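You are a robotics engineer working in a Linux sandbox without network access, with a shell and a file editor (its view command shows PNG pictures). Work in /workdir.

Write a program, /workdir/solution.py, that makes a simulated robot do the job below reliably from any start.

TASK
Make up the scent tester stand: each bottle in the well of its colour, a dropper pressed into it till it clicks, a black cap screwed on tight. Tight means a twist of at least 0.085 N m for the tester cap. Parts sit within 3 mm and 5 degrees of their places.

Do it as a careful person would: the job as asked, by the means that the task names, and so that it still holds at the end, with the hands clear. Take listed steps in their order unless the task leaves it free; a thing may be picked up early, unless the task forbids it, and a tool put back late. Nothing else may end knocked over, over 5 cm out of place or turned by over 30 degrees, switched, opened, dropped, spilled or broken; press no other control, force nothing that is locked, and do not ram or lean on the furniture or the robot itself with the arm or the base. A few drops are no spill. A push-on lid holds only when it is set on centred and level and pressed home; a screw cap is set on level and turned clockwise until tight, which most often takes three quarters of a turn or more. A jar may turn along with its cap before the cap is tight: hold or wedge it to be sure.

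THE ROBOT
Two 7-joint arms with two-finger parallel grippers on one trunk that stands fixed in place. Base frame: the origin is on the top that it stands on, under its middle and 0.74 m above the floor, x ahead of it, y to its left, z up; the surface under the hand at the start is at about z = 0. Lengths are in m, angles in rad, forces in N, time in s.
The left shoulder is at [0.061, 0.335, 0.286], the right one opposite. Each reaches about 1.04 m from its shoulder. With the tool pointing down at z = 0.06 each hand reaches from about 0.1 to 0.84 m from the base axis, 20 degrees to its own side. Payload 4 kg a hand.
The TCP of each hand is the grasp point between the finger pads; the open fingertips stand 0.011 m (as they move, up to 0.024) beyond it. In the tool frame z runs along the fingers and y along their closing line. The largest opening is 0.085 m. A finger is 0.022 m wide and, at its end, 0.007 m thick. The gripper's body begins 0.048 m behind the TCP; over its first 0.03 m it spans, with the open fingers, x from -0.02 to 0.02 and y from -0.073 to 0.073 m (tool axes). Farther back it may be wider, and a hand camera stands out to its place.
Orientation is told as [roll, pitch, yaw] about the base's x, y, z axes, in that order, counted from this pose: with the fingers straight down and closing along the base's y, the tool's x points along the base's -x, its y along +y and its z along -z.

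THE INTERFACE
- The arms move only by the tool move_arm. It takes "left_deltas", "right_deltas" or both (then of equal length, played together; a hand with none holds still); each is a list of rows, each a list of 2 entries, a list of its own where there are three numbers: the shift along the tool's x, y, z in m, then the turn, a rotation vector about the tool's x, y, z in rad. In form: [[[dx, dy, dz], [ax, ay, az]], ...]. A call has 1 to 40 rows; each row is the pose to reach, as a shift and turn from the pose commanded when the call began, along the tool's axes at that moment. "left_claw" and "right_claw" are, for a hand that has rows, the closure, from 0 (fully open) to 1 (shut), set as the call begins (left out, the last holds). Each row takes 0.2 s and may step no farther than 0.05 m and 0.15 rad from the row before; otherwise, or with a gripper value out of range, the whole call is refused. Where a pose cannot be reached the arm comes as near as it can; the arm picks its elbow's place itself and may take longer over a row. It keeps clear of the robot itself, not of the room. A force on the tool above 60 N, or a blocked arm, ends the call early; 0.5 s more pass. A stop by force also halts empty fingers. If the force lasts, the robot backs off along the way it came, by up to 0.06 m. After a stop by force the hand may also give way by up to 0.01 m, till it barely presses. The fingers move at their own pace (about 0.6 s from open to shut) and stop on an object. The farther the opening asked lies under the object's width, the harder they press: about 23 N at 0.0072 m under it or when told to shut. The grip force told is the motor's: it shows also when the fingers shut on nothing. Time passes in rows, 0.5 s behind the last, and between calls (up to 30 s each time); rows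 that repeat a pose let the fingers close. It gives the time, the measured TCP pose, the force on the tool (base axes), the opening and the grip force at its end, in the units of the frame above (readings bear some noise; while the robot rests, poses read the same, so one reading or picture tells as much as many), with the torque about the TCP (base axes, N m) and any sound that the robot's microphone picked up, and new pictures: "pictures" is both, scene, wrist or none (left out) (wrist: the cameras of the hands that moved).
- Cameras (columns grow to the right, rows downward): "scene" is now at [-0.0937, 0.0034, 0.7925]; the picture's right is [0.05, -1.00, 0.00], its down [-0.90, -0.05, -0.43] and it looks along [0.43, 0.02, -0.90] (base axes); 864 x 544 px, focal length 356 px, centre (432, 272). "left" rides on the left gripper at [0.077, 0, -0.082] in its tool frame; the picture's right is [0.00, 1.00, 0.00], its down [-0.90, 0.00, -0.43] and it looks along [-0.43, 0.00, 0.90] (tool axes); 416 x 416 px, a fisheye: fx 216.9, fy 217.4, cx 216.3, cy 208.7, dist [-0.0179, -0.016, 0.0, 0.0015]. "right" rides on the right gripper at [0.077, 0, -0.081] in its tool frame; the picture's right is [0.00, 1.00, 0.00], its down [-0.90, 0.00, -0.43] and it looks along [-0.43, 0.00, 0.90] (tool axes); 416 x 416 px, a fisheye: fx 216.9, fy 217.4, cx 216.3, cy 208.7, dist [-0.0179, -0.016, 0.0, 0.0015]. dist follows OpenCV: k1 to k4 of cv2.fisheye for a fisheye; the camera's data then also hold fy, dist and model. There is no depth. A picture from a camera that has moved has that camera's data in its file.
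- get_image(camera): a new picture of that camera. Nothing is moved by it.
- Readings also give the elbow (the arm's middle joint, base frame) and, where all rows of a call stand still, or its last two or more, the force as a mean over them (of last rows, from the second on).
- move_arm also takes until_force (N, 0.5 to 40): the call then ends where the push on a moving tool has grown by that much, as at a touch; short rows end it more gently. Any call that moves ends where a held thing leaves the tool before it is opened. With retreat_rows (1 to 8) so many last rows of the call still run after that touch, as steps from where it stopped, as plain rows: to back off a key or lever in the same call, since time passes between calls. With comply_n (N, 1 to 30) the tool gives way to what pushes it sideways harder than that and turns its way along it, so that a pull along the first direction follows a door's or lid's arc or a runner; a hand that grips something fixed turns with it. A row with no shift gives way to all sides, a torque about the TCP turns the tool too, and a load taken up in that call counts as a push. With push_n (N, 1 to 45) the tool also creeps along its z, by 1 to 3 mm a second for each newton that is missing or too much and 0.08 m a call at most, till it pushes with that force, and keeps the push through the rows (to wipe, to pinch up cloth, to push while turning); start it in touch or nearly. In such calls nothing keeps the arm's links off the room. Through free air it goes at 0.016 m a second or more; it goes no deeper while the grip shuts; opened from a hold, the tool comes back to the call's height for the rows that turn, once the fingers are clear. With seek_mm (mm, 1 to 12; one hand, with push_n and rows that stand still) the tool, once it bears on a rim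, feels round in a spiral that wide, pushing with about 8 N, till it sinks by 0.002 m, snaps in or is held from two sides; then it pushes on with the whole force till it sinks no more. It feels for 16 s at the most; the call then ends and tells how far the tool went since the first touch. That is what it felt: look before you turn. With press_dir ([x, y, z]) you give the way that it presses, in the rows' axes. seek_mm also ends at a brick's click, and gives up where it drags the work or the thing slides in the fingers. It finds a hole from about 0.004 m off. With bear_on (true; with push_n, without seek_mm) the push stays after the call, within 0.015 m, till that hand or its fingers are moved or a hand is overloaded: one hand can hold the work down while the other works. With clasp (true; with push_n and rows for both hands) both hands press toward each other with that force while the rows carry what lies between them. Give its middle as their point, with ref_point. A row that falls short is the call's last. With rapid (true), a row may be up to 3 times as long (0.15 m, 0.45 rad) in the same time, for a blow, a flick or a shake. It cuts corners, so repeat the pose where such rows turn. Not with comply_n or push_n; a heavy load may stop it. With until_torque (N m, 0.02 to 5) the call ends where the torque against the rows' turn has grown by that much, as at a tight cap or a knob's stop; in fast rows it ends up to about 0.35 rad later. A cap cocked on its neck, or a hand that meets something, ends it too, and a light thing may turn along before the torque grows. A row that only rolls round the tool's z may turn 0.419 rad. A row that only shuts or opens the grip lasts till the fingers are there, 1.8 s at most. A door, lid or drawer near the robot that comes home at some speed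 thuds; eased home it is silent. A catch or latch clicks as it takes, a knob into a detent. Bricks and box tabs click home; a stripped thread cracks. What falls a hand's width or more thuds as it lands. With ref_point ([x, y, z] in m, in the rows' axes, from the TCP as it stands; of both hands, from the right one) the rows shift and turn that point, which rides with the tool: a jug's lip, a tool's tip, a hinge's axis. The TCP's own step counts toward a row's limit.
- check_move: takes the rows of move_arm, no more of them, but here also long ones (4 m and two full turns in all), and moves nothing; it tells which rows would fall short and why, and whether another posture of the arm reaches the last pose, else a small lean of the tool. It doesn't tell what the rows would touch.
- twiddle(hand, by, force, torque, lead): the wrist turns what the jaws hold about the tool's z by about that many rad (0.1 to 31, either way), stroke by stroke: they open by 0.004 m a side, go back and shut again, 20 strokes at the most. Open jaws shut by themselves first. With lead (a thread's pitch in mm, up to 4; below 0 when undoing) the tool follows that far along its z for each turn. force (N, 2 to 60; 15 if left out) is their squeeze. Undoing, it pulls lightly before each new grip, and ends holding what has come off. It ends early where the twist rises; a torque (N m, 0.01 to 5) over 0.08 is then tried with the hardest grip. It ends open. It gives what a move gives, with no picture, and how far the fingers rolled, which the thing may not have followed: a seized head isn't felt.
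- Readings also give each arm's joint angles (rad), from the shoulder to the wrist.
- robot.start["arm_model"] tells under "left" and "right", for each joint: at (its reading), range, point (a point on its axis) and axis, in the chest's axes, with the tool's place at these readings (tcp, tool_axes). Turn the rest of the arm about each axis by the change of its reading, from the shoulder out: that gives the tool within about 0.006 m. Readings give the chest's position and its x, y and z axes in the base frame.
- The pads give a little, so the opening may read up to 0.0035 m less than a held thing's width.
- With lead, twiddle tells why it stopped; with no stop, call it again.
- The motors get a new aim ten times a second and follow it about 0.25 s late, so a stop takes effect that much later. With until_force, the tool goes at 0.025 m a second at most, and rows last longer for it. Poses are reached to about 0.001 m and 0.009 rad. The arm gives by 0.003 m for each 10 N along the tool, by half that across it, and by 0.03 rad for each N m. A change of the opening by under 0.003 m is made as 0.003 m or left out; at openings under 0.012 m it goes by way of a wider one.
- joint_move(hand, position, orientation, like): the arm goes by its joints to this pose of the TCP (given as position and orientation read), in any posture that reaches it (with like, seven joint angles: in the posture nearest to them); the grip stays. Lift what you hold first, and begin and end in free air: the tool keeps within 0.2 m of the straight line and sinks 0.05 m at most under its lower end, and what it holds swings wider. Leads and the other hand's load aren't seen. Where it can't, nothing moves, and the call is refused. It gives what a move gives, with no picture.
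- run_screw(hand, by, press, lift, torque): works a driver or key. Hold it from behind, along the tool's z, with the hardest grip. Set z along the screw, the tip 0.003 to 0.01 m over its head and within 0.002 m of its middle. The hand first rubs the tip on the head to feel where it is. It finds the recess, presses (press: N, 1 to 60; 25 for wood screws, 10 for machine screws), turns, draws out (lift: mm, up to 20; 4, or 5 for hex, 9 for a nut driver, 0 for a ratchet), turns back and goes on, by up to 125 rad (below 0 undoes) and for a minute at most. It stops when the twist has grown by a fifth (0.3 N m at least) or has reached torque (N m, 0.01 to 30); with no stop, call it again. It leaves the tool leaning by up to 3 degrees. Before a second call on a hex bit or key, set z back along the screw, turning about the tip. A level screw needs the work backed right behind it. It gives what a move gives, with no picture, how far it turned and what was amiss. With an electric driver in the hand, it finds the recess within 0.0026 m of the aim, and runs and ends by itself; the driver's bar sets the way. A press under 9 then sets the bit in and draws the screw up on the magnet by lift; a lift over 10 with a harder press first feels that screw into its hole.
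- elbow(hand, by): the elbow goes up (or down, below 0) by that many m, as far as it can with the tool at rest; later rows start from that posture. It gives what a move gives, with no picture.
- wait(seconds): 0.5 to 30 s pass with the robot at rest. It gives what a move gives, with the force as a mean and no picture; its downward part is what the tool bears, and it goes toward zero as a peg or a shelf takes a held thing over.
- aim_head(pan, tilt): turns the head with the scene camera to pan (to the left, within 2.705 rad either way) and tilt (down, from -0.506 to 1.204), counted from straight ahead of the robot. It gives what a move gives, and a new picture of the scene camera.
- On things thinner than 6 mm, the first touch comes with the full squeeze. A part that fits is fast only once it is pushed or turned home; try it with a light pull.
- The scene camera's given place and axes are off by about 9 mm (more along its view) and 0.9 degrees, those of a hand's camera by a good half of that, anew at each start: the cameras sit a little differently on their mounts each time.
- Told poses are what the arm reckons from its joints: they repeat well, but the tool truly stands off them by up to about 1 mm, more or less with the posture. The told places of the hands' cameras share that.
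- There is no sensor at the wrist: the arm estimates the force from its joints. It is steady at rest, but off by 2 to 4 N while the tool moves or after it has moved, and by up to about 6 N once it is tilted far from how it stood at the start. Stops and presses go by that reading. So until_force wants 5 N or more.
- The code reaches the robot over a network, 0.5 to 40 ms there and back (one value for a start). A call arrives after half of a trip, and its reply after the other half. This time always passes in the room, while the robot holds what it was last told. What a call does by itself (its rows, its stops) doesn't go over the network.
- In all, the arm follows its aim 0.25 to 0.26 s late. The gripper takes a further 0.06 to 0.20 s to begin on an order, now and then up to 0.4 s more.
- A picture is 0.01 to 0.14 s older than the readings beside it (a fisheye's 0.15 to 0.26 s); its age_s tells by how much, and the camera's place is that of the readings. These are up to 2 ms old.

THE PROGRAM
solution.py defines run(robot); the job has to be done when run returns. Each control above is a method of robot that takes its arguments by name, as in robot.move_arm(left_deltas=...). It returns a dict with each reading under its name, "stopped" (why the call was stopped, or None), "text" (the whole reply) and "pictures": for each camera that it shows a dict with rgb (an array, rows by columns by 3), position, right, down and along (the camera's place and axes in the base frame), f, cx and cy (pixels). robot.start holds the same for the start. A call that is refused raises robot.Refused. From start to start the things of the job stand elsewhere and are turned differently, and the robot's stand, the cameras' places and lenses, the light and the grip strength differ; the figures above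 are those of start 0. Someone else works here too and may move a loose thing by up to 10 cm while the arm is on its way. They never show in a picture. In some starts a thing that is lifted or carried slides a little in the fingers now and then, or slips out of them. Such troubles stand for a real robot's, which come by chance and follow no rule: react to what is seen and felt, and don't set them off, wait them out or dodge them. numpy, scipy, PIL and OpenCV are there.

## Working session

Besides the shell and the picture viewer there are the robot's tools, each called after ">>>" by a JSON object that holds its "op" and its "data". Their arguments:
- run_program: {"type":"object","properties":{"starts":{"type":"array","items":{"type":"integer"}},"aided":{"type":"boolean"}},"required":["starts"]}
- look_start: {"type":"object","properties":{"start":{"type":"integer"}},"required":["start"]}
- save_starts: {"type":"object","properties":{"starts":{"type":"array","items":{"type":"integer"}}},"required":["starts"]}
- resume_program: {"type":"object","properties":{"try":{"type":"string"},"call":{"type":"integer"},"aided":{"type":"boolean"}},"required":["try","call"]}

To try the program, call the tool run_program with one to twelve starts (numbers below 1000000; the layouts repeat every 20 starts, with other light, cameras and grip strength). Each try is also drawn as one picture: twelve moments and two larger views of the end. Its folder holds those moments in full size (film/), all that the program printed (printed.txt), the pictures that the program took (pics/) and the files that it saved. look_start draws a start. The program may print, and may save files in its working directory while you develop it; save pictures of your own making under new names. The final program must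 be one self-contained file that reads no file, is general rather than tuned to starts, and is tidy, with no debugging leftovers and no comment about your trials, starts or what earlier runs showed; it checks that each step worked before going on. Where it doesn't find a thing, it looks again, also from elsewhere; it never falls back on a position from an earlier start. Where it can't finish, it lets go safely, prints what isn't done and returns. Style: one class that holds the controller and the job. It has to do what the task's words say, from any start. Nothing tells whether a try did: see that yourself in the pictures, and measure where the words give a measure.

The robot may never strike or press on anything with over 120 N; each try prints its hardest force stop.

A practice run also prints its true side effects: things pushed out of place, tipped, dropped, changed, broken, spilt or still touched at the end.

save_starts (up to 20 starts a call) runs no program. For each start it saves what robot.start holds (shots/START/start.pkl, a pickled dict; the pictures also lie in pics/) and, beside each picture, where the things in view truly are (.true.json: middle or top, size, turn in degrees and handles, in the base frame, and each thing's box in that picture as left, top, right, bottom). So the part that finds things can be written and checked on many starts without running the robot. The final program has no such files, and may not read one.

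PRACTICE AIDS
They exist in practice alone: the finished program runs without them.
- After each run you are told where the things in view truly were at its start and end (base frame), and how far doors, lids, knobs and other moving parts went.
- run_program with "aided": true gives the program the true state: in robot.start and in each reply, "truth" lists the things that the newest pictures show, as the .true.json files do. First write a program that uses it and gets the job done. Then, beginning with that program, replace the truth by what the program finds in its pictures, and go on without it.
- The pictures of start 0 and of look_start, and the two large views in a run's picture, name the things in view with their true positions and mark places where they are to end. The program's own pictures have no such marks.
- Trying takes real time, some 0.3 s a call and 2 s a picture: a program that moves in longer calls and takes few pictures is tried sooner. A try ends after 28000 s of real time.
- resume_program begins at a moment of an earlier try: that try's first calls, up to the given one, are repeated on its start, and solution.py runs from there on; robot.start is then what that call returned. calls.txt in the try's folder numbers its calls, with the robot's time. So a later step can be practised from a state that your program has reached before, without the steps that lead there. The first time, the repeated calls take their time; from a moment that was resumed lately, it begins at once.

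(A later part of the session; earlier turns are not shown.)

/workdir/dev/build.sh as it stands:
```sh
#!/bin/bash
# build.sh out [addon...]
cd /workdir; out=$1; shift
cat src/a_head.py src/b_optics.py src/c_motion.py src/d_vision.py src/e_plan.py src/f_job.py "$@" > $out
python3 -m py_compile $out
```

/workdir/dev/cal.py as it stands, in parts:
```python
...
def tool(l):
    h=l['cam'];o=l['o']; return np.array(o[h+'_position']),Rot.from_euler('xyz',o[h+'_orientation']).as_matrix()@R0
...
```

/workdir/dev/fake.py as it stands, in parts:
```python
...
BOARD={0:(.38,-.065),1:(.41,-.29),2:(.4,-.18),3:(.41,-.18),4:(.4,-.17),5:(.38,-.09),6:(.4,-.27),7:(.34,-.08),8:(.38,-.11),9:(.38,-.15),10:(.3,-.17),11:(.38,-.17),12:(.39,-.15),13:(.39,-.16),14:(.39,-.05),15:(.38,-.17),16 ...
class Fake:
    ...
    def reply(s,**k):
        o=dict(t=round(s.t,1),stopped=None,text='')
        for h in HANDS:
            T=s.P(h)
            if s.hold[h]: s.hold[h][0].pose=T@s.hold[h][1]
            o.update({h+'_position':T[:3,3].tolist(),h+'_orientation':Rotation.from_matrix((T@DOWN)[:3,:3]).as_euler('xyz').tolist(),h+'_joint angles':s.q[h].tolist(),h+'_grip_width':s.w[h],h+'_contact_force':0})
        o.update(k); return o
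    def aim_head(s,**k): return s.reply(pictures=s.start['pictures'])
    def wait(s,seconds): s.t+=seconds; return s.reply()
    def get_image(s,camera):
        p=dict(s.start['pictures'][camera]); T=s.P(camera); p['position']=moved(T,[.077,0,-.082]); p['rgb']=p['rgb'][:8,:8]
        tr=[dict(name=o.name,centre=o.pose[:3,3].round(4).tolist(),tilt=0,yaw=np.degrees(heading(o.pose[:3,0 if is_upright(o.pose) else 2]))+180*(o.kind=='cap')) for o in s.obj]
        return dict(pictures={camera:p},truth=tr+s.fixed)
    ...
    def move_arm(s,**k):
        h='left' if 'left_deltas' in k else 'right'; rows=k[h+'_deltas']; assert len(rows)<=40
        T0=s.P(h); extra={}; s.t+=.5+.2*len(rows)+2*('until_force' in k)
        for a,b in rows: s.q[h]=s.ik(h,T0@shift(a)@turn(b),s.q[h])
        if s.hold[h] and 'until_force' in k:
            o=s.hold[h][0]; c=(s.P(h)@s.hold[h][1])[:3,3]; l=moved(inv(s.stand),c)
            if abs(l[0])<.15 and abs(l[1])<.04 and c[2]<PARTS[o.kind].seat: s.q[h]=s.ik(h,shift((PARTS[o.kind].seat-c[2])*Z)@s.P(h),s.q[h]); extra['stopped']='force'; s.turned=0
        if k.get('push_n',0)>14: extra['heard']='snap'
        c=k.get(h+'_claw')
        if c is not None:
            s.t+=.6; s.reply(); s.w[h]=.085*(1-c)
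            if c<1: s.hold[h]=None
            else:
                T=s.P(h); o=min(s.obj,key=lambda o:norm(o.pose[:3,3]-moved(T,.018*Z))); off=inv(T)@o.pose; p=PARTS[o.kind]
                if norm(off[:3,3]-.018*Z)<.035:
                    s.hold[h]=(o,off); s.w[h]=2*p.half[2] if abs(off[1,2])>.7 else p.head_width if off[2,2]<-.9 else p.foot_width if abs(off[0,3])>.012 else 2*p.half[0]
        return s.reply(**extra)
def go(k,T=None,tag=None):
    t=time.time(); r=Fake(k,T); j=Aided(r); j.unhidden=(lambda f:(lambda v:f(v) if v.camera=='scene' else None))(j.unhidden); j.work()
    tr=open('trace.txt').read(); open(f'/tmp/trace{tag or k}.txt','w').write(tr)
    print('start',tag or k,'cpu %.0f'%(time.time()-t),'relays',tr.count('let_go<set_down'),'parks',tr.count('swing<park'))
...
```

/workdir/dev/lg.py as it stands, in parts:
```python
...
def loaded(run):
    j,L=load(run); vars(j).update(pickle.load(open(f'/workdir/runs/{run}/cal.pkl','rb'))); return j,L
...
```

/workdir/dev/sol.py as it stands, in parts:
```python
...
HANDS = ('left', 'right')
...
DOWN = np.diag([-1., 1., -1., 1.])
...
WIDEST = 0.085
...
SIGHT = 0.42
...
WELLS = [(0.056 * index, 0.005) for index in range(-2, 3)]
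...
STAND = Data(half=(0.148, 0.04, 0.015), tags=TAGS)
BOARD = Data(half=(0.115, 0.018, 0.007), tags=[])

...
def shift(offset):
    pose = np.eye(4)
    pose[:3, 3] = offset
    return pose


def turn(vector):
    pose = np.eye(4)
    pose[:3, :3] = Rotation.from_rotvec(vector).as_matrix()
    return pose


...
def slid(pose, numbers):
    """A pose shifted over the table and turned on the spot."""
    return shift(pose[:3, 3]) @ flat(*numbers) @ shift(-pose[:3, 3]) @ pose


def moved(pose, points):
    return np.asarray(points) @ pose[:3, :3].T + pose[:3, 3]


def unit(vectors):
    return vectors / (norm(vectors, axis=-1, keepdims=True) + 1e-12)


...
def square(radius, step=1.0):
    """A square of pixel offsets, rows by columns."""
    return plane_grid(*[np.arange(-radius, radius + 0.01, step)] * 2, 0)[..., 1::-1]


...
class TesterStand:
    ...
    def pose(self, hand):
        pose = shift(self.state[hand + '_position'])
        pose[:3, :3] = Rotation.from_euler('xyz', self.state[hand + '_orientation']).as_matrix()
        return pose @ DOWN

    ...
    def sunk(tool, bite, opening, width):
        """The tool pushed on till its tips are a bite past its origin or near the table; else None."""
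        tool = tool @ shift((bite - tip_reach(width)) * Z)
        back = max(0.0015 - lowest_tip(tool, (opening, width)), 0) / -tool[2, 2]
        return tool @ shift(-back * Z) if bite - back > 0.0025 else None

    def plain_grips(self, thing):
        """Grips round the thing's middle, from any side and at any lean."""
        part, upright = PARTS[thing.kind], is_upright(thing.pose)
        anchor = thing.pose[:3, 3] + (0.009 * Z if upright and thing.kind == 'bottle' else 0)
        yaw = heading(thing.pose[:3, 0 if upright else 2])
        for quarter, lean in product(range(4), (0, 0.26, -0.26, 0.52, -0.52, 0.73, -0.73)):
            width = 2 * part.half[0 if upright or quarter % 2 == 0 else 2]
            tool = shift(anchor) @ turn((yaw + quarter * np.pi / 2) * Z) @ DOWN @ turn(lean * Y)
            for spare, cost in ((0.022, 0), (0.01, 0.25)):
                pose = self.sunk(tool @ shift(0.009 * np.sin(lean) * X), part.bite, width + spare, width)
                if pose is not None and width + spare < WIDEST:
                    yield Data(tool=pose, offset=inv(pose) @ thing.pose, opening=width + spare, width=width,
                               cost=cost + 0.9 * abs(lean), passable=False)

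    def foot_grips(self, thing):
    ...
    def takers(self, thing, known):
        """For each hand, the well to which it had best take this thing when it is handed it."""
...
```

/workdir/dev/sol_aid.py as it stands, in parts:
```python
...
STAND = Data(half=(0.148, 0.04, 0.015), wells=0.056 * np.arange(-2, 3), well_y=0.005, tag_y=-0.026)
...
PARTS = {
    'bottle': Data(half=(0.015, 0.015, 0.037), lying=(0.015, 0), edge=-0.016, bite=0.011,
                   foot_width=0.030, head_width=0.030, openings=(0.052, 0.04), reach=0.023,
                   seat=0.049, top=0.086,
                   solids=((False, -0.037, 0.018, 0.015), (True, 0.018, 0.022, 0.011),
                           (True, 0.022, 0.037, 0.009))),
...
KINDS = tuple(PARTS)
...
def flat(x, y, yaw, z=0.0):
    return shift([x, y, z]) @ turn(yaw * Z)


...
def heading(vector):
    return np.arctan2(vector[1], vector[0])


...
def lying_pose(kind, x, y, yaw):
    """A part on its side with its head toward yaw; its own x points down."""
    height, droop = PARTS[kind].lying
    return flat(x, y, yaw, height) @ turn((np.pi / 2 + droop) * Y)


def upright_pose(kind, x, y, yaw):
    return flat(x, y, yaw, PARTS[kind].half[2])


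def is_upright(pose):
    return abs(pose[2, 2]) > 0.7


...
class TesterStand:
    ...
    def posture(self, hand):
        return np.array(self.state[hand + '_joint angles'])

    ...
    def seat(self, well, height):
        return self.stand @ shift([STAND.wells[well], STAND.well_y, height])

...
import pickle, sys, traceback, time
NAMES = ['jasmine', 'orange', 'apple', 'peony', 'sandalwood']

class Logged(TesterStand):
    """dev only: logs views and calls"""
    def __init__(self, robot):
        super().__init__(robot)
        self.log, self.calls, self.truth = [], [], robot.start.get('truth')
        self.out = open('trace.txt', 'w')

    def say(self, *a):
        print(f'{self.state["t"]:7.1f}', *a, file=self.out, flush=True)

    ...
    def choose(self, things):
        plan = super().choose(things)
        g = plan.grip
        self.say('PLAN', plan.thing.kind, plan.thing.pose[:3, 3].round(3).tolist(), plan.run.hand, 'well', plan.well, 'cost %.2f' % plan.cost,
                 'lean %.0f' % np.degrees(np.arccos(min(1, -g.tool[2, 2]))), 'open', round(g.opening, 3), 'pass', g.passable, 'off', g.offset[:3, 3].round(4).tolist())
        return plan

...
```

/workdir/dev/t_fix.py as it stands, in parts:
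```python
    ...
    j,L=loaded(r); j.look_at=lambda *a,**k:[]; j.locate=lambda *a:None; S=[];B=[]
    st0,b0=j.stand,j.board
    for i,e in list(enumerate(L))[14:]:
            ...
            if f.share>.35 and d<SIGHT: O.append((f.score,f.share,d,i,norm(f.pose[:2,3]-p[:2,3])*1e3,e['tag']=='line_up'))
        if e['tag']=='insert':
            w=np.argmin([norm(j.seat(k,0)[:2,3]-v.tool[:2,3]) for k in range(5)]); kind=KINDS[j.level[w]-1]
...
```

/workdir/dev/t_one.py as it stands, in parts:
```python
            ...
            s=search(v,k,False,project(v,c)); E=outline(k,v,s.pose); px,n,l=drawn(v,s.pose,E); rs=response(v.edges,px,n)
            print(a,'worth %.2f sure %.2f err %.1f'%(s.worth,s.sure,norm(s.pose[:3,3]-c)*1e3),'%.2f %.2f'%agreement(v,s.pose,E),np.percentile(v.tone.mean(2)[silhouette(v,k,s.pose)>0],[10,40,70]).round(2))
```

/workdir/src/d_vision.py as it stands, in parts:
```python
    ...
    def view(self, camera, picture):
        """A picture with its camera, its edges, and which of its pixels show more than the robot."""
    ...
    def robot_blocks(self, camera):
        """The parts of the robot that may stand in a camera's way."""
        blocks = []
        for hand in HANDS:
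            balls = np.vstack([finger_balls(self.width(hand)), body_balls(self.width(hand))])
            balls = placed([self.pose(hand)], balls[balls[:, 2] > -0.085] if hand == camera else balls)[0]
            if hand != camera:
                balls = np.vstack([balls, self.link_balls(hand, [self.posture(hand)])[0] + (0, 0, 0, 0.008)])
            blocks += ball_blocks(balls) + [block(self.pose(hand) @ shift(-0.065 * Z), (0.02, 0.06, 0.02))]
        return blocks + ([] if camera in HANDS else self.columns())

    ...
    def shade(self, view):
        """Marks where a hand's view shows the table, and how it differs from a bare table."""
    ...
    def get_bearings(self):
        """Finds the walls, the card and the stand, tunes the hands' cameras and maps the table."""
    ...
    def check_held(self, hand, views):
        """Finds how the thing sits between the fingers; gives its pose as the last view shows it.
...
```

View /workdir/pics/m.png

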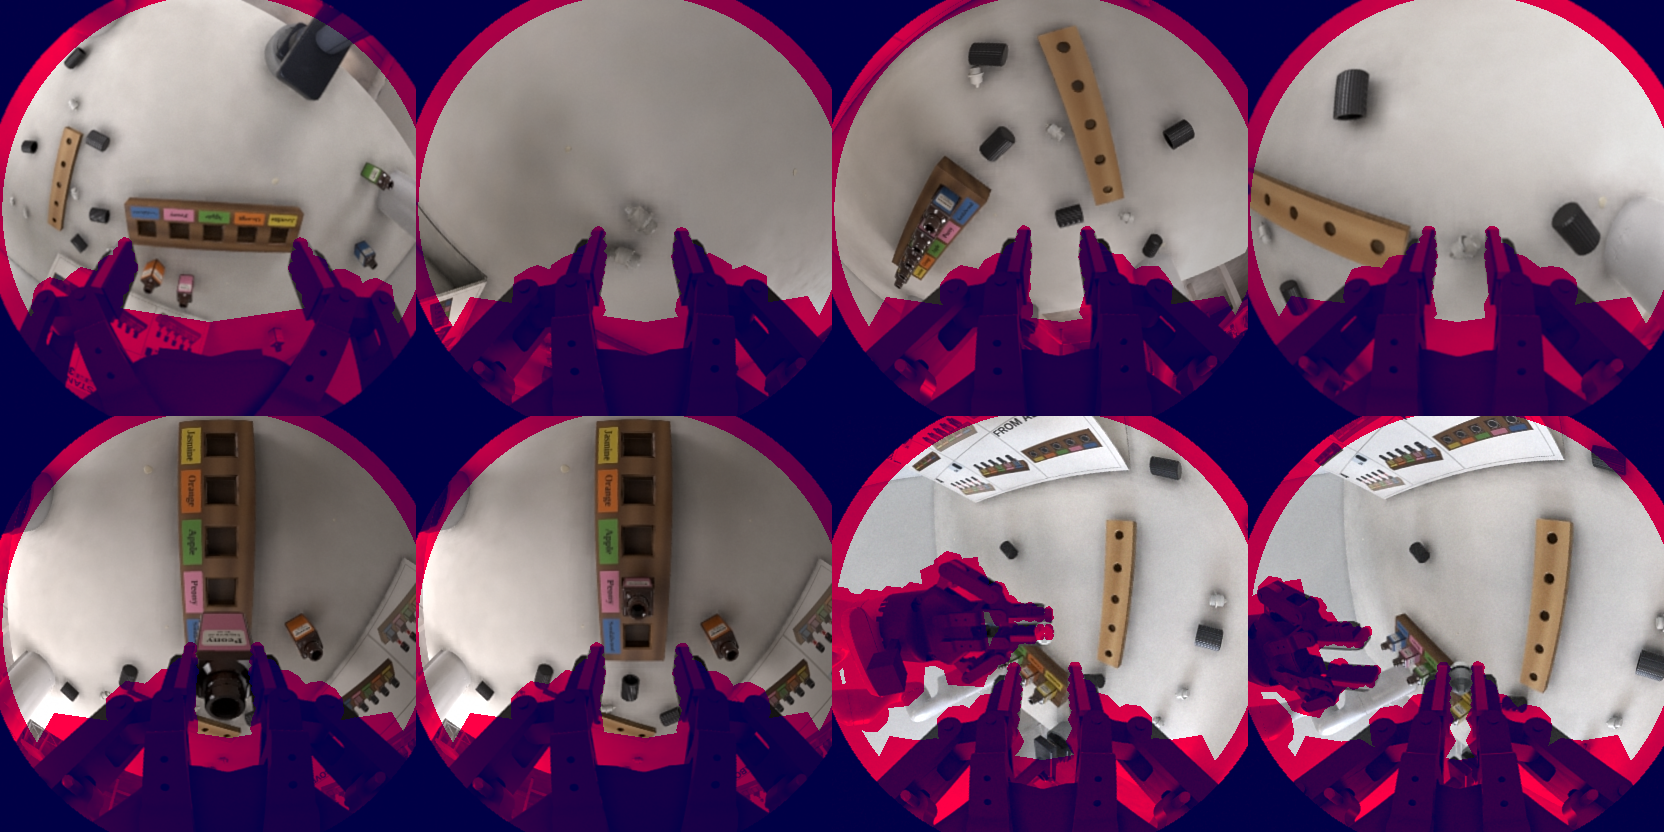

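```bash
cd /workdir; sed -i 's/BOARD = Data(half=(0.115, 0.018, 0.007)/BOARD = Data(half=(0.11, 0.02, 0.007)/' src/a_head.py; sed -i 's/shift(-0.065 \* Z), (0.02, 0.06, 0.02)/shift(-0.07 * Z), (0.02, 0.06, 0.02)/' src/d_vision.py; dev/build.sh dev/sol.py; cd dev
sed -i "s/    st0,b0=j.stand,j.board/    st0,b0=j.stand,TesterStand.locate(j,BOARD,[j.shade(view(j,e)) for e in L[:14]])/; s/if e\['tag'\]=='insert':/if 0:/" t_fix.py
cat > t_held.py <<'EOF'
from t_cal import *
import copy
for r in sys.argv[1:]:
    j,L=loaded(r)
    for i,e in enumerate(L):
        hs=[h for h in HANDS if e['held'][h]]
        if not hs: continue
        h=hs[0]; I=[i]
        if e['camera']!=h: I=[i-1,i]
        elif e['tag']=='hand_over': continue
        V=[j.shade(view(j,L[k])) for k in I]; held=j.held[h]; want=j.pose(h)@held.offset; off0=held.offset.copy(); tool=j.pose(h)
        near=min(e['truth'],key=lambda t:norm(np.array(t['centre'])-want[:3,3])); true=moved(inv(tool),near['centre'])
        out=[]
        g=unit(np.array((-tool[2,0],0,-tool[2,2])))
        for inj in (0*X,-.004*g,.003*X):
            held.offset=shift(inj)@off0; j.check_held(h,V); out.append(((true-held.offset[:3,3])*1e3)[[0,2]].round(1).tolist())
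            if not inj.any(): sc=np.array(j.debug[1]).ravel()
        print(r[9:],I,held.kind,e['tag'],'prior',((true-off0[:3,3])*1e3)[[0,2]].round(1).tolist(),'->',*out,sc)
EOF
export OMP_NUM_THREADS=1; (python3 t_fix.py 011_start0 011_start1 011_start15 011_start19 | grep -A4 board > /tmp/a.txt &  python3 t_held.py 011_start0 011_start19 > /tmp/b.txt; wait); cat /tmp/a.txt /tmp/b.txt
```

```text
011_start0 board 24 median [ 0.91  0.72  0.34 65.    4.1   0.  ] maxshift 6.374936547063304
[[ 0.46  0.7   0.38 64.    4.36  0.  ]
 [ 0.53  1.    0.3  54.    4.52  0.  ]
 [ 0.55  0.72  0.2  93.    4.15  0.  ]
 [ 0.56  0.41  0.39 79.    3.77  0.  ]]
--
011_start1 board 28 median [ 0.95  0.78  0.28 60.5   3.73  0.  ] maxshift 7.364366669892535
[[ 0.56  1.    0.31 62.    3.57  0.  ]
 [ 0.74  0.54  0.26 49.    2.43  0.  ]
 [ 0.77  1.    0.32 64.    4.3   0.  ]
 [ 0.78  1.    0.25 46.    1.43  0.  ]]
--
011_start15 board 28 median [ 1.04  0.72  0.29 70.    0.71  0.  ] maxshift 4.4627253313459
[[ 0.67  0.92  0.26 61.    1.51  0.  ]
 [ 0.7   0.62  0.32 81.    1.36  0.  ]
 [ 0.75  0.41  0.27 69.    1.5   0.  ]
 [ 0.76  1.    0.35 65.    1.66  0.  ]]
--
011_start19 board 36 median [ 1.01  0.83  0.31 42.5   0.72  0.  ] maxshift 3.0994487626355625
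[[ 0.63  0.55  0.34 71.    3.1   0.  ]
 [ 0.66  0.87  0.28 50.    1.41  0.  ]
 [ 0.7   1.    0.29 54.    1.42  0.  ]
 [ 0.77  1.    0.36 44.    1.15  0.  ]]
0 [16] bottle pick prior [-0.1, -0.8] -> [-0.1, 0.1] [-0.1, 0.0] [0.2, -0.4] [0.72 0.87]
0 [17] bottle line_up prior [-0.1, -0.0] -> [-0.1, 1.0] [-0.1, 1.0] [0.8, -0.2] [0.57 0.88]
0 [18] bottle line_up prior [0.2, -1.0] -> [0.2, 0.1] [0.2, 0.1] [1.0, -0.6] [0.54 0.88]
0 [22] bottle pick prior [-0.2, -0.1] -> [-0.2, 1.4] [-0.2, 1.4] [0.7, 0.3] [0.69 0.87]
0 [23] bottle line_up prior [-0.4, -0.2] -> [-0.4, 1.7] [-0.4, 1.9] [0.8, 0.6] [0.58 0.87]
0 [24] bottle line_up prior [-0.3, 0.7] -> [-0.3, 2.7] [1.5, 0.6] [1.3, 0.8] [0.53 0.88]
0 [28] bottle pick prior [-0.9, 1.0] -> [-1.4, 2.8] [-1.3, 2.4] [0.2, 0.8] [0.65 0.86]
0 [29] bottle line_up prior [-0.6, 0.9] -> [-0.8, 1.6] [-0.8, 1.6] [0.9, -0.1] [0.49 0.86]
0 [30] bottle line_up prior [-0.9, 1.2] -> [-1.4, 2.9] [-1.3, 2.7] [0.0, 1.1] [0.52 0.86]
0 [34] bottle pick prior [0.5, 0.4] -> [0.3, 1.0] [0.3, 1.0] [0.7, 0.6] [0.6  0.86]
0 [35] bottle line_up prior [0.3, 0.1] -> [0.0, 0.9] [0.1, 0.9] [1.1, -0.2] [0.55 0.86]
0 [36] bottle line_up prior [0.2, -0.0] -> [0.1, 0.5] [0.1, 0.6] [1.0, -0.4] [0.43 0.86]
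0 [40] bottle pick prior [0.2, -0.7] -> [0.5, 0.5] [0.5, 0.5] [0.4, 0.7] [0.75 0.88]
0 [41] bottle line_up prior [1.1, 1.6] -> [0.7, 0.2] [0.7, 0.1] [1.9, -0.7] [0.54 0.89]
0 [42] bottle line_up prior [0.8, 2.2] -> [0.5, 0.7] [0.5, 0.7] [1.7, -0.1] [0.49 0.89]
0 [46] dropper pick prior [2.1, -0.2] -> [1.8, -1.6] [1.8, -1.6] [-0.4, 1.9] [0.53 0.83]
0 [47, 48] dropper hand_over prior [1.8, -0.9] -> [-0.0, 0.0] [-0.1, 0.1] [-0.1, 0.0] [0.55 0.8  0.83 0.46]
0 [49, 50] dropper hand_over prior [-0.7, -0.7] -> [0.1, 1.4] [0.3, 1.1] [0.1, 1.4] [0.44 0.72 0.39 0.29]
0 [51] dropper line_up prior [-1.3, -0.0] -> [-1.3, 2.1] [-1.3, 2.1] [-4.4, 5.8] [0.54 0.68]
0 [52] dropper line_up prior [-0.9, 0.1] -> [-0.9, 2.1] [-0.9, 2.0] [-3.9, 5.6] [0.51 0.68]
0 [56] dropper pick prior [0.3, -0.6] -> [0.5, 0.5] [0.5, 0.4] [-1.7, 4.1] [0.63 0.76]
0 [57, 58] dropper hand_over prior [-0.0, -1.8] -> [-0.0, -0.4] [-0.0, -0.4] [0.0, -0.4] [0.62 0.76 0.89 0.41]
0 [59, 60] dropper hand_over prior [0.4, 0.5] -> [0.7, 0.9] [0.9, 0.7] [0.7, 0.9] [0.47 0.76 0.51 0.38]
0 [61] dropper line_up prior [-0.1, 0.0] -> [-0.1, 1.0] [-0.1, 1.0] [-3.1, 4.7] [0.55 0.74]
0 [62] dropper line_up prior [0.0, 0.6] -> [-0.0, 1.5] [-0.0, 1.6] [-3.0, 5.3] [0.43 0.74]
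0 [94] cap pick prior [-0.1, -0.7] -> [-0.1, 0.3] [-0.1, 0.2] [-0.1, 0.4] [1.05 0.73]
0 [95, 96] cap hand_over prior [0.4, 0.4] -> [0.8, 0.8] [0.8, 0.8] [0.9, 0.8] [1.22 0.74 1.26 0.66]
0 [97, 98] cap hand_over prior [-0.9, -0.5] -> [-0.4, -1.2] [-0.6, -1.0] [-0.4, -1.2] [0.92 0.79 1.58 0.52]
0 [99] cap line_up prior [0.3, -0.5] -> [0.3, -0.6] [0.3, -0.6] [-2.7, 2.2] [0.97 0.78]
0 [100] cap line_up prior [0.3, -0.8] -> [0.3, -0.8] [0.3, -0.8] [0.2, -0.7] [0.91 0.79]
0 [104] cap pick prior [0.7, 0.5] -> [0.7, 1.3] [0.7, 1.3] [0.7, 1.4] [1.31 0.75]
0 [105, 106] cap hand_over prior [0.3, -1.3] -> [0.6, 0.0] [0.5, 0.2] [0.5, 0.1] [1.33 0.69 0.96 0.67]
0 [107, 108] cap hand_over prior [-0.8, -0.0] -> [0.3, -0.4] [0.3, -0.4] [0.3, -0.4] [0.66 0.77 1.44 0.58]
0 [109] cap line_up prior [-1.4, -0.5] -> [0.0, -0.9] [-1.4, 0.3] [-3.5, 2.8] [0.93 0.77]
0 [110] cap line_up prior [-1.6, 0.1] -> [-0.3, -0.2] [-1.6, 0.9] [-3.7, 3.3] [0.9  0.77]
19 [16] bottle pick prior [-1.2, 1.5] -> [-1.2, 1.9] [-1.2, 1.7] [-0.5, 0.8] [0.64 0.86]
19 [17] bottle line_up prior [-0.8, 2.9] -> [-0.8, 1.5] [-0.8, 1.6] [-0.2, 1.0] [0.63 0.87]
19 [18] bottle line_up prior [-1.6, 3.1] -> [-1.6, 1.6] [-1.6, 1.7] [-4.6, 7.5] [0.56 0.87]
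19 [22] bottle pick prior [0.3, -0.2] -> [0.3, 0.8] [0.3, 0.8] [0.7, 0.2] [0.76 0.85]
19 [23] bottle line_up prior [0.1, -0.7] -> [0.1, 0.6] [0.1, 0.6] [0.3, 0.9] [0.68 0.85]
19 [24] bottle line_up prior [-0.5, -0.2] -> [-0.5, 1.2] [-0.5, 1.2] [-0.1, 0.5] [0.7  0.86]
19 [28] bottle pick prior [0.7, 0.1] -> [0.7, 0.3] [0.7, 0.4] [0.0, 0.9] [0.73 0.86]
19 [29] bottle line_up prior [0.5, 1.8] -> [0.5, -0.1] [0.5, -0.1] [0.3, 0.3] [0.62 0.88]
19 [30] bottle line_up prior [0.6, 5.5] -> [0.5, -0.2] [0.5, -0.2] [-2.4, 5.5] [0.49 0.91]
19 [34] bottle pick prior [0.9, -0.7] -> [0.9, -0.5] [0.9, -0.4] [0.2, 0.7] [0.72 0.86]
19 [35] bottle line_up prior [1.2, -0.0] -> [1.2, 0.6] [1.2, 0.7] [0.9, 1.5] [0.6  0.86]
19 [36] bottle line_up prior [0.6, -0.0] -> [0.6, 0.4] [0.6, 0.5] [0.3, 0.3] [0.49 0.86]
19 [40] bottle pick prior [0.4, -0.3] -> [0.9, 1.7] [0.9, 1.7] [1.3, 0.8] [0.75 0.87]
19 [41] bottle line_up prior [0.4, -0.6] -> [0.9, 1.5] [0.9, 1.5] [2.0, -0.1] [0.57 0.88]
19 [42] bottle line_up prior [0.4, 0.1] -> [0.9, 2.0] [1.0, 2.0] [2.0, 0.8] [0.68 0.88]
```

```bash
cd /workdir && cat > dev/log.py <<'EOF'


import pickle, sys, traceback, time
NAMES = ['jasmine', 'orange', 'apple', 'peony', 'sandalwood']


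def kind_of(n):
    return 'cap' if 'cap' in n else 'dropper' if 'insert' in n else 'bottle' if n.split()[0] in NAMES else None


def mm(v):
    return (np.array(v) * 1000).round(1).tolist()


class Logged(TesterStand):
    """dev only: logs views and calls"""
    def __init__(self, robot):
        super().__init__(robot)
        self.log, self.calls, self.truth, self.known = [], [], robot.start.get('truth'), {}
        self.out = open('trace.txt', 'w')
        self.setbacks = 0

    def say(self, *a):
        print(f'{self.state["t"]:7.1f}', *a, file=self.out, flush=True)

    def command(self, control, **k):
        t0 = self.state['t']
        try:
            return super().command(control, **k)
        finally:
            o = self.state
            if control != 'wait':
                hand = k.get('hand') or ('left' if 'left_deltas' in k else 'right')
                extra = [l[:110] for l in o.get('text', '').split('\n') if not l.startswith(('left', 'right', 'chest', 'head', 't:', 'truth', 'picture')) and len(l) < 450]
                dq = '' if 'like' not in k else 'dq %.2f' % np.abs(np.array(k['like']) - self.posture(hand)).max()
                f = sys._getframe(1); names = []
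                while f and len(names) < 4:
                    names.append(f.f_code.co_name); f = f.f_back
                self.say('  ', '<'.join(names[:3]), hand[0], 'dt %.1f' % (o['t'] - t0), np.round(o[hand + '_position'], 4).tolist(), 'w', o[hand + '_grip_width'],
                         'F', o[hand + '_contact_force'], 'q', np.round(self.posture(hand), 2).tolist(), dq,
                         {a: round(float(b), 2) for a, b in k.items() if a in ('by', 'until_force', 'push_n', 'seek_mm')} or '', extra or '')

    def look(self, camera):
        self.command('wait', seconds=0.5)
        o = self.robot.get_image(camera=camera)
        self.truth = o.get('truth')
        self.known.update({t['name']: t for t in self.truth or []})
        view = self.shade(self.view(camera, o['pictures'][camera]))
        f = sys._getframe(1)
        view.truth, view.index = self.truth, len(self.log)
        self.log.append(dict(camera=camera, tag=f.f_code.co_name, up=f.f_back.f_code.co_name, truth=self.truth,
                             picture={k: v for k, v in o['pictures'][camera].items() if k != 'rgb'},
                             png=cv2.imencode('.png', o['pictures'][camera]['rgb'])[1].tobytes(),
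                             state={k: v for k, v in self.state.items() if k not in ('pictures', 'truth', 'text')},
                             held={h: v and dict(vars(v)) for h, v in self.held.items()}, level=list(self.level),
                             things=[dict(vars(t)) for t in self.things], stand=self.stand, board=self.board, tags=self.tags, card=self.card,
                             mounts={k: v.copy() for k, v in self.mounts.items()}, trying=self.trying))
        self.say('LOOK', len(self.log) - 1, camera, f.f_code.co_name)
        return view

    def true_of(self, kind, place):
        ts = [t for t in self.known.values() if kind_of(t['name']) == kind]
        return min(ts, key=lambda t: norm(np.array(t['centre']) - place), default=None)

    def check_held(self, hand, views):
        held = self.held[hand]; before = held.offset.copy()
        pose = super().check_held(hand, views)
        want = self.pose(hand) @ held.offset; t = self.true_of(held.kind, want[:3, 3])
        err = t and mm(self.pose(hand)[:3, :3].T @ (np.array(t['centre']) - want[:3, 3]))
        self.say('HELD', hand, held.kind, len(views), 'change', mm(held.offset[:3, 3] - before[:3, 3]), 'turn %.1f' % np.degrees(self.debug[0][2]), 'err', err,
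                 'tilt %.1f' % np.degrees(np.arccos(np.clip(want[2, 2], -1, 1))), t and t['tilt'], 'score', np.round(self.debug[1], 2).tolist())
        return pose

    def follow(self, fixture, pose, view):
        new = super().follow(fixture, pose, view); f = self.debug2
        if f.share >= 0.35 and norm(pose[:3, 3] - view.pose[:3, 3]) <= SIGHT and f.score < 0.55:
            self.say('FOLLOW', 'stand' if fixture is STAND else 'board', view.index, '%.2f %.2f' % (f.score, f.share), new is not None and mm(new[:3, 3] - pose[:3, 3]))
        return new

    def lower(self, hand, goal):
        held = self.held[hand]; t = self.true_of(held.kind, (self.pose(hand) @ held.offset)[:3, 3])
        st = next((s for s in self.known.values() if 'stand' in s['name']), None)
        if t and st:
            target = moved(flat(*st['centre'][:2], np.radians(st['yaw'])), (*WELLS[held.well], 0))
            if held.kind != 'bottle':
                target = np.array(self.true_of('bottle', target)['centre'])
            then = np.array(self.log[-1]['state'][hand + '_position'])
            self.say('AIM', held.kind, t['name'], 'well', held.well, 'miss', mm((np.array(t['centre']) + goal[:3, 3] - then - target)[:2]), 'tilt', t['tilt'])
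        try:
            super().lower(hand, goal)
        finally:
            self.say('LOWERED', held.kind, 'height', mm(self.pose(hand)[2, 3] - goal[2, 3]))

    def shows_seated(self, view, kind, well):
        ok = super().shows_seated(view, kind, well)
        t = self.true_of(kind, self.seat(well, PARTS[kind].seat)[:3, 3])
        self.say('SEATED', kind, well, ok, np.round(self.debug3[:2], 2).tolist(), t and (t['name'], t['centre'], t['tilt']))
        return ok

    def pick(self, plan):
        th = plan.thing; t = self.true_of(th.kind, th.pose[:3, 3])
        self.say('PICK', th.kind, t and t['name'], 'well', th.well, 'err', t and mm(th.pose[:3, :3].T @ (np.array(t['centre']) - th.pose[:3, 3])), 'clues', np.round(th.clues, 2).tolist(),
                 'yaw %.0f' % np.degrees(heading(th.pose[:3, 0 if is_upright(th.pose) else 2])), t and t['yaw'])
        super().pick(plan)

    def take_stock(self, views):
        super().take_stock(views)
        self.say('STOCK', [(k, sum(t.kind == k for t in self.things)) for k in KINDS], sorted(t.well for t in self.things if t.well is not None),
                 'false', [(t.kind, mm(t.pose[:2, 3])) for t in self.things if self.known and norm(np.array(self.true_of(t.kind, t.pose[:3, 3])['centre']) - t.pose[:3, 3]) > 0.008])

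    def forget(self, thing):
        if sys._getframe(1).f_code.co_name != 'pick':
            t = self.true_of(thing.kind, thing.pose[:3, 3])
            self.say('FORGET', thing.kind, mm(thing.pose[:2, 3]), 'true off', t and round(norm(np.array(t['centre']) - thing.pose[:3, 3]) * 1000))
        super().forget(thing)

    def choose(self, things):
        plan = super().choose(things)
        if plan is None:
            self.say('NOPLAN', [(t.kind, mm(t.pose[:2, 3])) for t in things])
            return plan
        g = plan.grip
        self.say('PLAN', plan.thing.kind, plan.thing.pose[:3, 3].round(3).tolist(), plan.run.hand, 'well', plan.well, 'cost %.2f' % plan.cost,
                 'lean %.0f' % np.degrees(np.arccos(min(1, -g.tool[2, 2]))), 'open', round(g.opening, 3), 'pass', g.passable, 'off', g.offset[:3, 3].round(4).tolist())
        return plan

    def persist(self, step, done, tries):
        def traced():
            try:
                step()
            except Exception as e:
                self.say('SETBACK', repr(e)[:150], [f.name for f in traceback.extract_tb(e.__traceback__)][2:])
                self.setbacks += 1
                if self.setbacks > 14:
                    raise KeyboardInterrupt
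                raise
        return super().persist(traced, done, tries)

    def work(self):
        try:
            super().work()
        except KeyboardInterrupt:
            pass
        finally:
            pickle.dump(dict(log=self.log, start={k: v for k, v in self.robot.start.items() if k != 'pictures'}, corner=self.corner, card=self.card), open('log.pkl', 'wb'))
            print('END t', self.state['t'], 'level', self.level, 'pics', len(self.log))


def run(robot):
    Logged(robot).work()
EOF
cat > dev/aid.py <<'EOF'


class Aided(Logged):
    """dev only: truth in place of sight (for the offline mock)"""
    def true(self, view, word):
        return [t for t in (view.truth or []) if word in t['name']]

    def shade(self, view): return view
    def view(self, camera, picture):
        return super().view(camera, picture) if camera == 'scene' else Data(camera=camera, pose=shift(picture['position']))

    def locate(self, fixture, views):
        t = self.true(views[0], 'stand' if fixture is STAND else 'board')[0]
        return flat(*t['centre'][:2], np.radians(t['yaw']))

    def calibrate(self, hand, views): assert views
    def take_stock(self, views):
        self.tags = np.eye(5, 3); self.board = self.locate(BOARD, views); self.map_table(views[0])
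    def follow(self, fixture, pose, view): return pose
    def check_held(self, hand, views): return self.pose(hand) @ self.held[hand].offset
    def shows_seated(self, *a): return True

    def let_go(self, hand, opening):
        held = self.held[hand]
        if held is not None:
            self.dropped = self.pose(hand) @ held.offset
        super().let_go(hand, opening)

    def map_table(self, view):
        self.things = [t for t in self.things if hasattr(t, 'name')]
        for t in view.truth or []:
            name, c = t['name'], np.array(t['centre'])
            kind = kind_of(name)
            if kind is None or c[2] > 0.043:
                continue
            well = NAMES.index(name.split()[0]) if kind == 'bottle' else None
            old = [o for o in self.things if o.name == name]
            yaw = np.radians(t['yaw']) + np.pi * (kind == 'cap')
            pose = upright_pose(kind, *c[:2], yaw) if c[2] > PARTS[kind].lying[0] + 0.003 else lying_pose(kind, *c[:2], yaw)
            if old:
                old[0].pose = pose
            else:
                self.things.append(Data(kind=kind, well=well, pose=pose, name=name, clues=np.zeros(3)))
        return list(self.things)


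def run(robot):
    Aided(robot).work()
EOF
sed -i 's/ j.unhidden=.*(j.unhidden);//' dev/fake.py
dev/build.sh dev/sol_aid.py dev/log.py dev/aid.py && cd dev && export OMP_NUM_THREADS=1 && (python3 fake.py 0 1 2 3 4 5 6 7 8 9 > /tmp/a.txt 2>&1 & python3 fake.py 10 11 12 13 14 15 16 17 18 19 > /tmp/b.txt 2>&1; wait); cat /tmp/a.txt /tmp/b.txt | cut -c1-200
```

```text
END t 1130.6 level [3, 3, 3, 3, 3] pics 152
start 0 cpu 34 relays 0 parks 22
END t 1171.4 level [3, 3, 3, 3, 3] pics 157
start 1 cpu 36 relays 0 parks 27
END t 1146.1 level [3, 3, 3, 3, 3] pics 152
start 2 cpu 48 relays 0 parks 29
END t 1128.3 level [3, 3, 3, 3, 3] pics 152
start 3 cpu 38 relays 0 parks 23
END t 1161.2 level [3, 3, 3, 3, 3] pics 152
start 4 cpu 36 relays 0 parks 24
END t 1136.1 level [3, 3, 3, 3, 3] pics 152
start 5 cpu 30 relays 0 parks 25
END t 1172.4 level [3, 3, 3, 3, 3] pics 157
start 6 cpu 39 relays 0 parks 28
Setback at 221 s: there is no free grip on any dropper
Setback at 222 s: there is no free grip on any dropper
Setback at 223 s: there is no free grip on any dropper
Setback at 224 s: there is no free grip on any dropper
Setback at 225 s: there is no free grip on any dropper
Setback at 226 s: there is no free grip on any dropper
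Setback at 227 s: there is no free grip on any dropper
Setback at 228 s: there is no free grip on any dropper
Setback at 229 s: there is no free grip on any dropper
Setback at 230 s: there is no free grip on any dropper
Setback at 231 s: there is no free grip on any dropper
Setback at 232 s: there is no free grip on any dropper
Setback at 233 s: there is no free grip on any dropper
Setback at 234 s: there is no free grip on any dropper
END t 235.0 level [1, 1, 1, 1, 1] pics 59
start 7 cpu 34 relays 0 parks 3
END t 1156.0 level [3, 3, 3, 3, 3] pics 154
start 8 cpu 33 relays 0 parks 26
END t 1141.0 level [3, 3, 3, 3, 3] pics 157
start 9 cpu 33 relays 0 parks 17
END t 1132.6 level [3, 3, 3, 3, 3] pics 152
start 10 cpu 40 relays 0 parks 24
END t 1149.7 level [3, 3, 3, 3, 3] pics 152
start 11 cpu 30 relays 0 parks 26
END t 1166.3 level [3, 3, 3, 3, 3] pics 152
start 12 cpu 40 relays 0 parks 23
END t 1124.8 level [3, 3, 3, 3, 3] pics 152
start 13 cpu 30 relays 0 parks 23
END t 1118.8 level [3, 3, 3, 3, 3] pics 152
start 14 cpu 33 relays 0 parks 17
END t 1250.1 level [3, 3, 3, 3, 3] pics 154
start 15 cpu 28 relays 0 parks 24
END t 1238.1 level [3, 3, 3, 3, 3] pics 152
start 16 cpu 25 relays 0 parks 27
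END t 1138.0 level [3, 3, 3, 3, 3] pics 157
start 17 cpu 32 relays 0 parks 26
END t 1126.1 level [3, 3, 3, 3, 3] pics 152
start 18 cpu 37 relays 0 parks 27
END t 1162.2 level [3, 3, 3, 3, 3] pics 152
start 19 cpu 37 relays 0 parks 26
```

```bash
cd /workdir/dev && grep -m3 NOPLAN /tmp/trace7.txt; cat > t7.py <<'EOF'
import sys; sys.argv=sys.argv[:1]
from fake import *
np.set_printoptions(precision=3,suppress=True,linewidth=170)
r=Fake(7); j=Aided(r); j.get_bearings()
print(j.corner,j.stand[:2,3],heading(j.stand[:3,0]),j.card[:2,3],j.board[:2,3])
j.level=[1]*5; j.things=[t for t in j.things if t.kind!='bottle']
for t in j.things: print(t.kind,t.pose[:2,3],np.degrees(heading(t.pose[:3,2])), [norm(t.pose[:2,3]-a.shoulder[:2]).round(2) for a in j.arms.values()])
for t in j.things:
    if t.kind=='dropper':
        p=j.choose([t]); print(p and (p.cost,p.well,p.run.hand), j.takers(t,{}))
EOF
python3 t7.py
```

```text
  216.3 NOPLAN [('dropper', [265.0, -115.0])]
  221.0 NOPLAN [('dropper', [265.0, -115.0])]
  221.0 NOPLAN [('dropper', [265.0, -115.0])]
(np.float64(0.7600000000000009), np.float64(0.7950000000000014)) [0.172 0.15 ] -1.6231562043547263 [0.47  0.095] [ 0.34 -0.08]
dropper [ 0.265 -0.115] -131.0 [np.float64(0.49), np.float64(0.3)]
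cap [0.347 0.069] -80.00000000000003 [np.float64(0.39), np.float64(0.49)]
None {'left': namespace(well=4, cost=np.float64(0.4934614761294444)), 'right': namespace(well=2, cost=np.float64(-0.5283199163178639))}
```

View /workdir/shots/7/pics/000_scene.png

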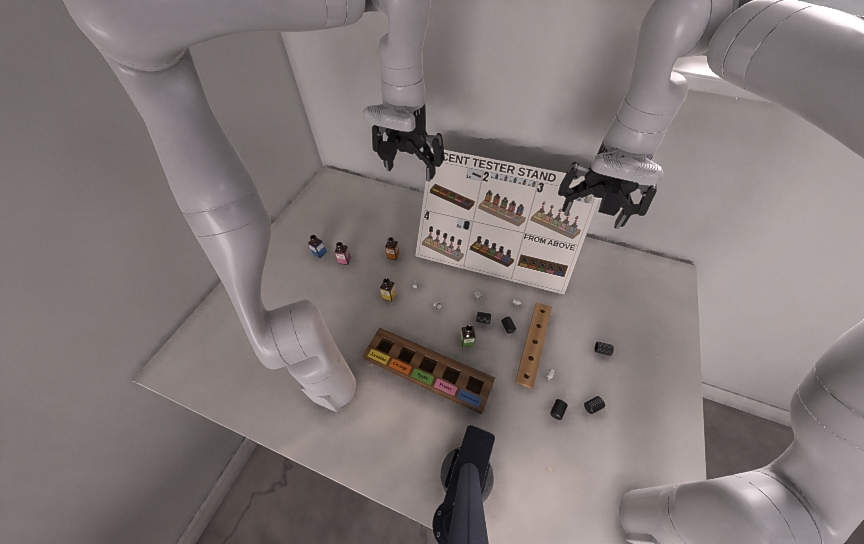

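```bash
cd /workdir && python3 - <<'EOF'
def sub(path, old, new, count=1):
    s=open(path).read(); assert old in s, (path, old); open(path,'w').write(s.replace(old,new,count))
sub('src/e_plan.py', '''        """Grips round the thing's middle, from any side and at any lean."""
''', '''        """Grips round the thing's middle, from any side and at any lean; a skew grip turns it square."""
''')
sub('src/e_plan.py', '''        for quarter, lean in product(range(4), (0, 0.26, -0.26, 0.52, -0.52, 0.73, -0.73)):
            width = 2 * part.half[0 if upright or quarter % 2 == 0 else 2]
            tool = shift(anchor) @ turn((yaw + quarter * np.pi / 2) * Z) @ DOWN @ turn(lean * Y)
            for spare, cost in ((0.022, 0), (0.01, 0.25)):
                pose = self.sunk(tool @ shift(0.009 * np.sin(lean) * X), part.bite, width + spare, width)
                if pose is not None and width + spare < WIDEST:
                    yield Data(tool=pose, offset=inv(pose) @ thing.pose, opening=width + spare, width=width,
                               cost=cost + 0.9 * abs(lean), passable=False)
''', '''        for quarter, skew, lean in product(range(4), (0, 0.3, -0.3, 0.6, -0.6), (0, 0.26, -0.26, 0.52, -0.52, 0.73, -0.73)):
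            width, length = 2 * np.array(part.half)[[0, 0] if upright else [2, 0] if quarter % 2 else [0, 2]]
            tool = shift(anchor) @ turn((yaw + quarter * np.pi / 2 + skew) * Z) @ DOWN @ turn(lean * Y)
            for spare, cost in ((0.022, 0), (0.01, 0.25)):
                opening = width * np.cos(skew) + length * abs(np.sin(skew)) + spare
                pose = self.sunk(tool @ shift(0.009 * np.sin(lean) * X), part.bite, opening, width)
                if pose is not None and opening < WIDEST:
                    yield Data(tool=pose, offset=inv(pose) @ slid(thing.pose, (0, 0, skew)), opening=opening,
                               width=width, cost=cost + 0.9 * abs(lean) + 6 * abs(skew), passable=False)
''')
EOF
dev/build.sh dev/sol_aid.py dev/log.py dev/aid.py && cd dev && python3 t7.py | tail -1 && cd .. && dev/build.sh dev/sol.py && dev/build.sh solution.py dev/log.py
```

```text
(np.float64(9.78662961818406), None, 'left') {'left': namespace(well=4, cost=np.float64(0.4934614761294444)), 'right': namespace(well=2, cost=np.float64(-0.5283199163178639))}
```

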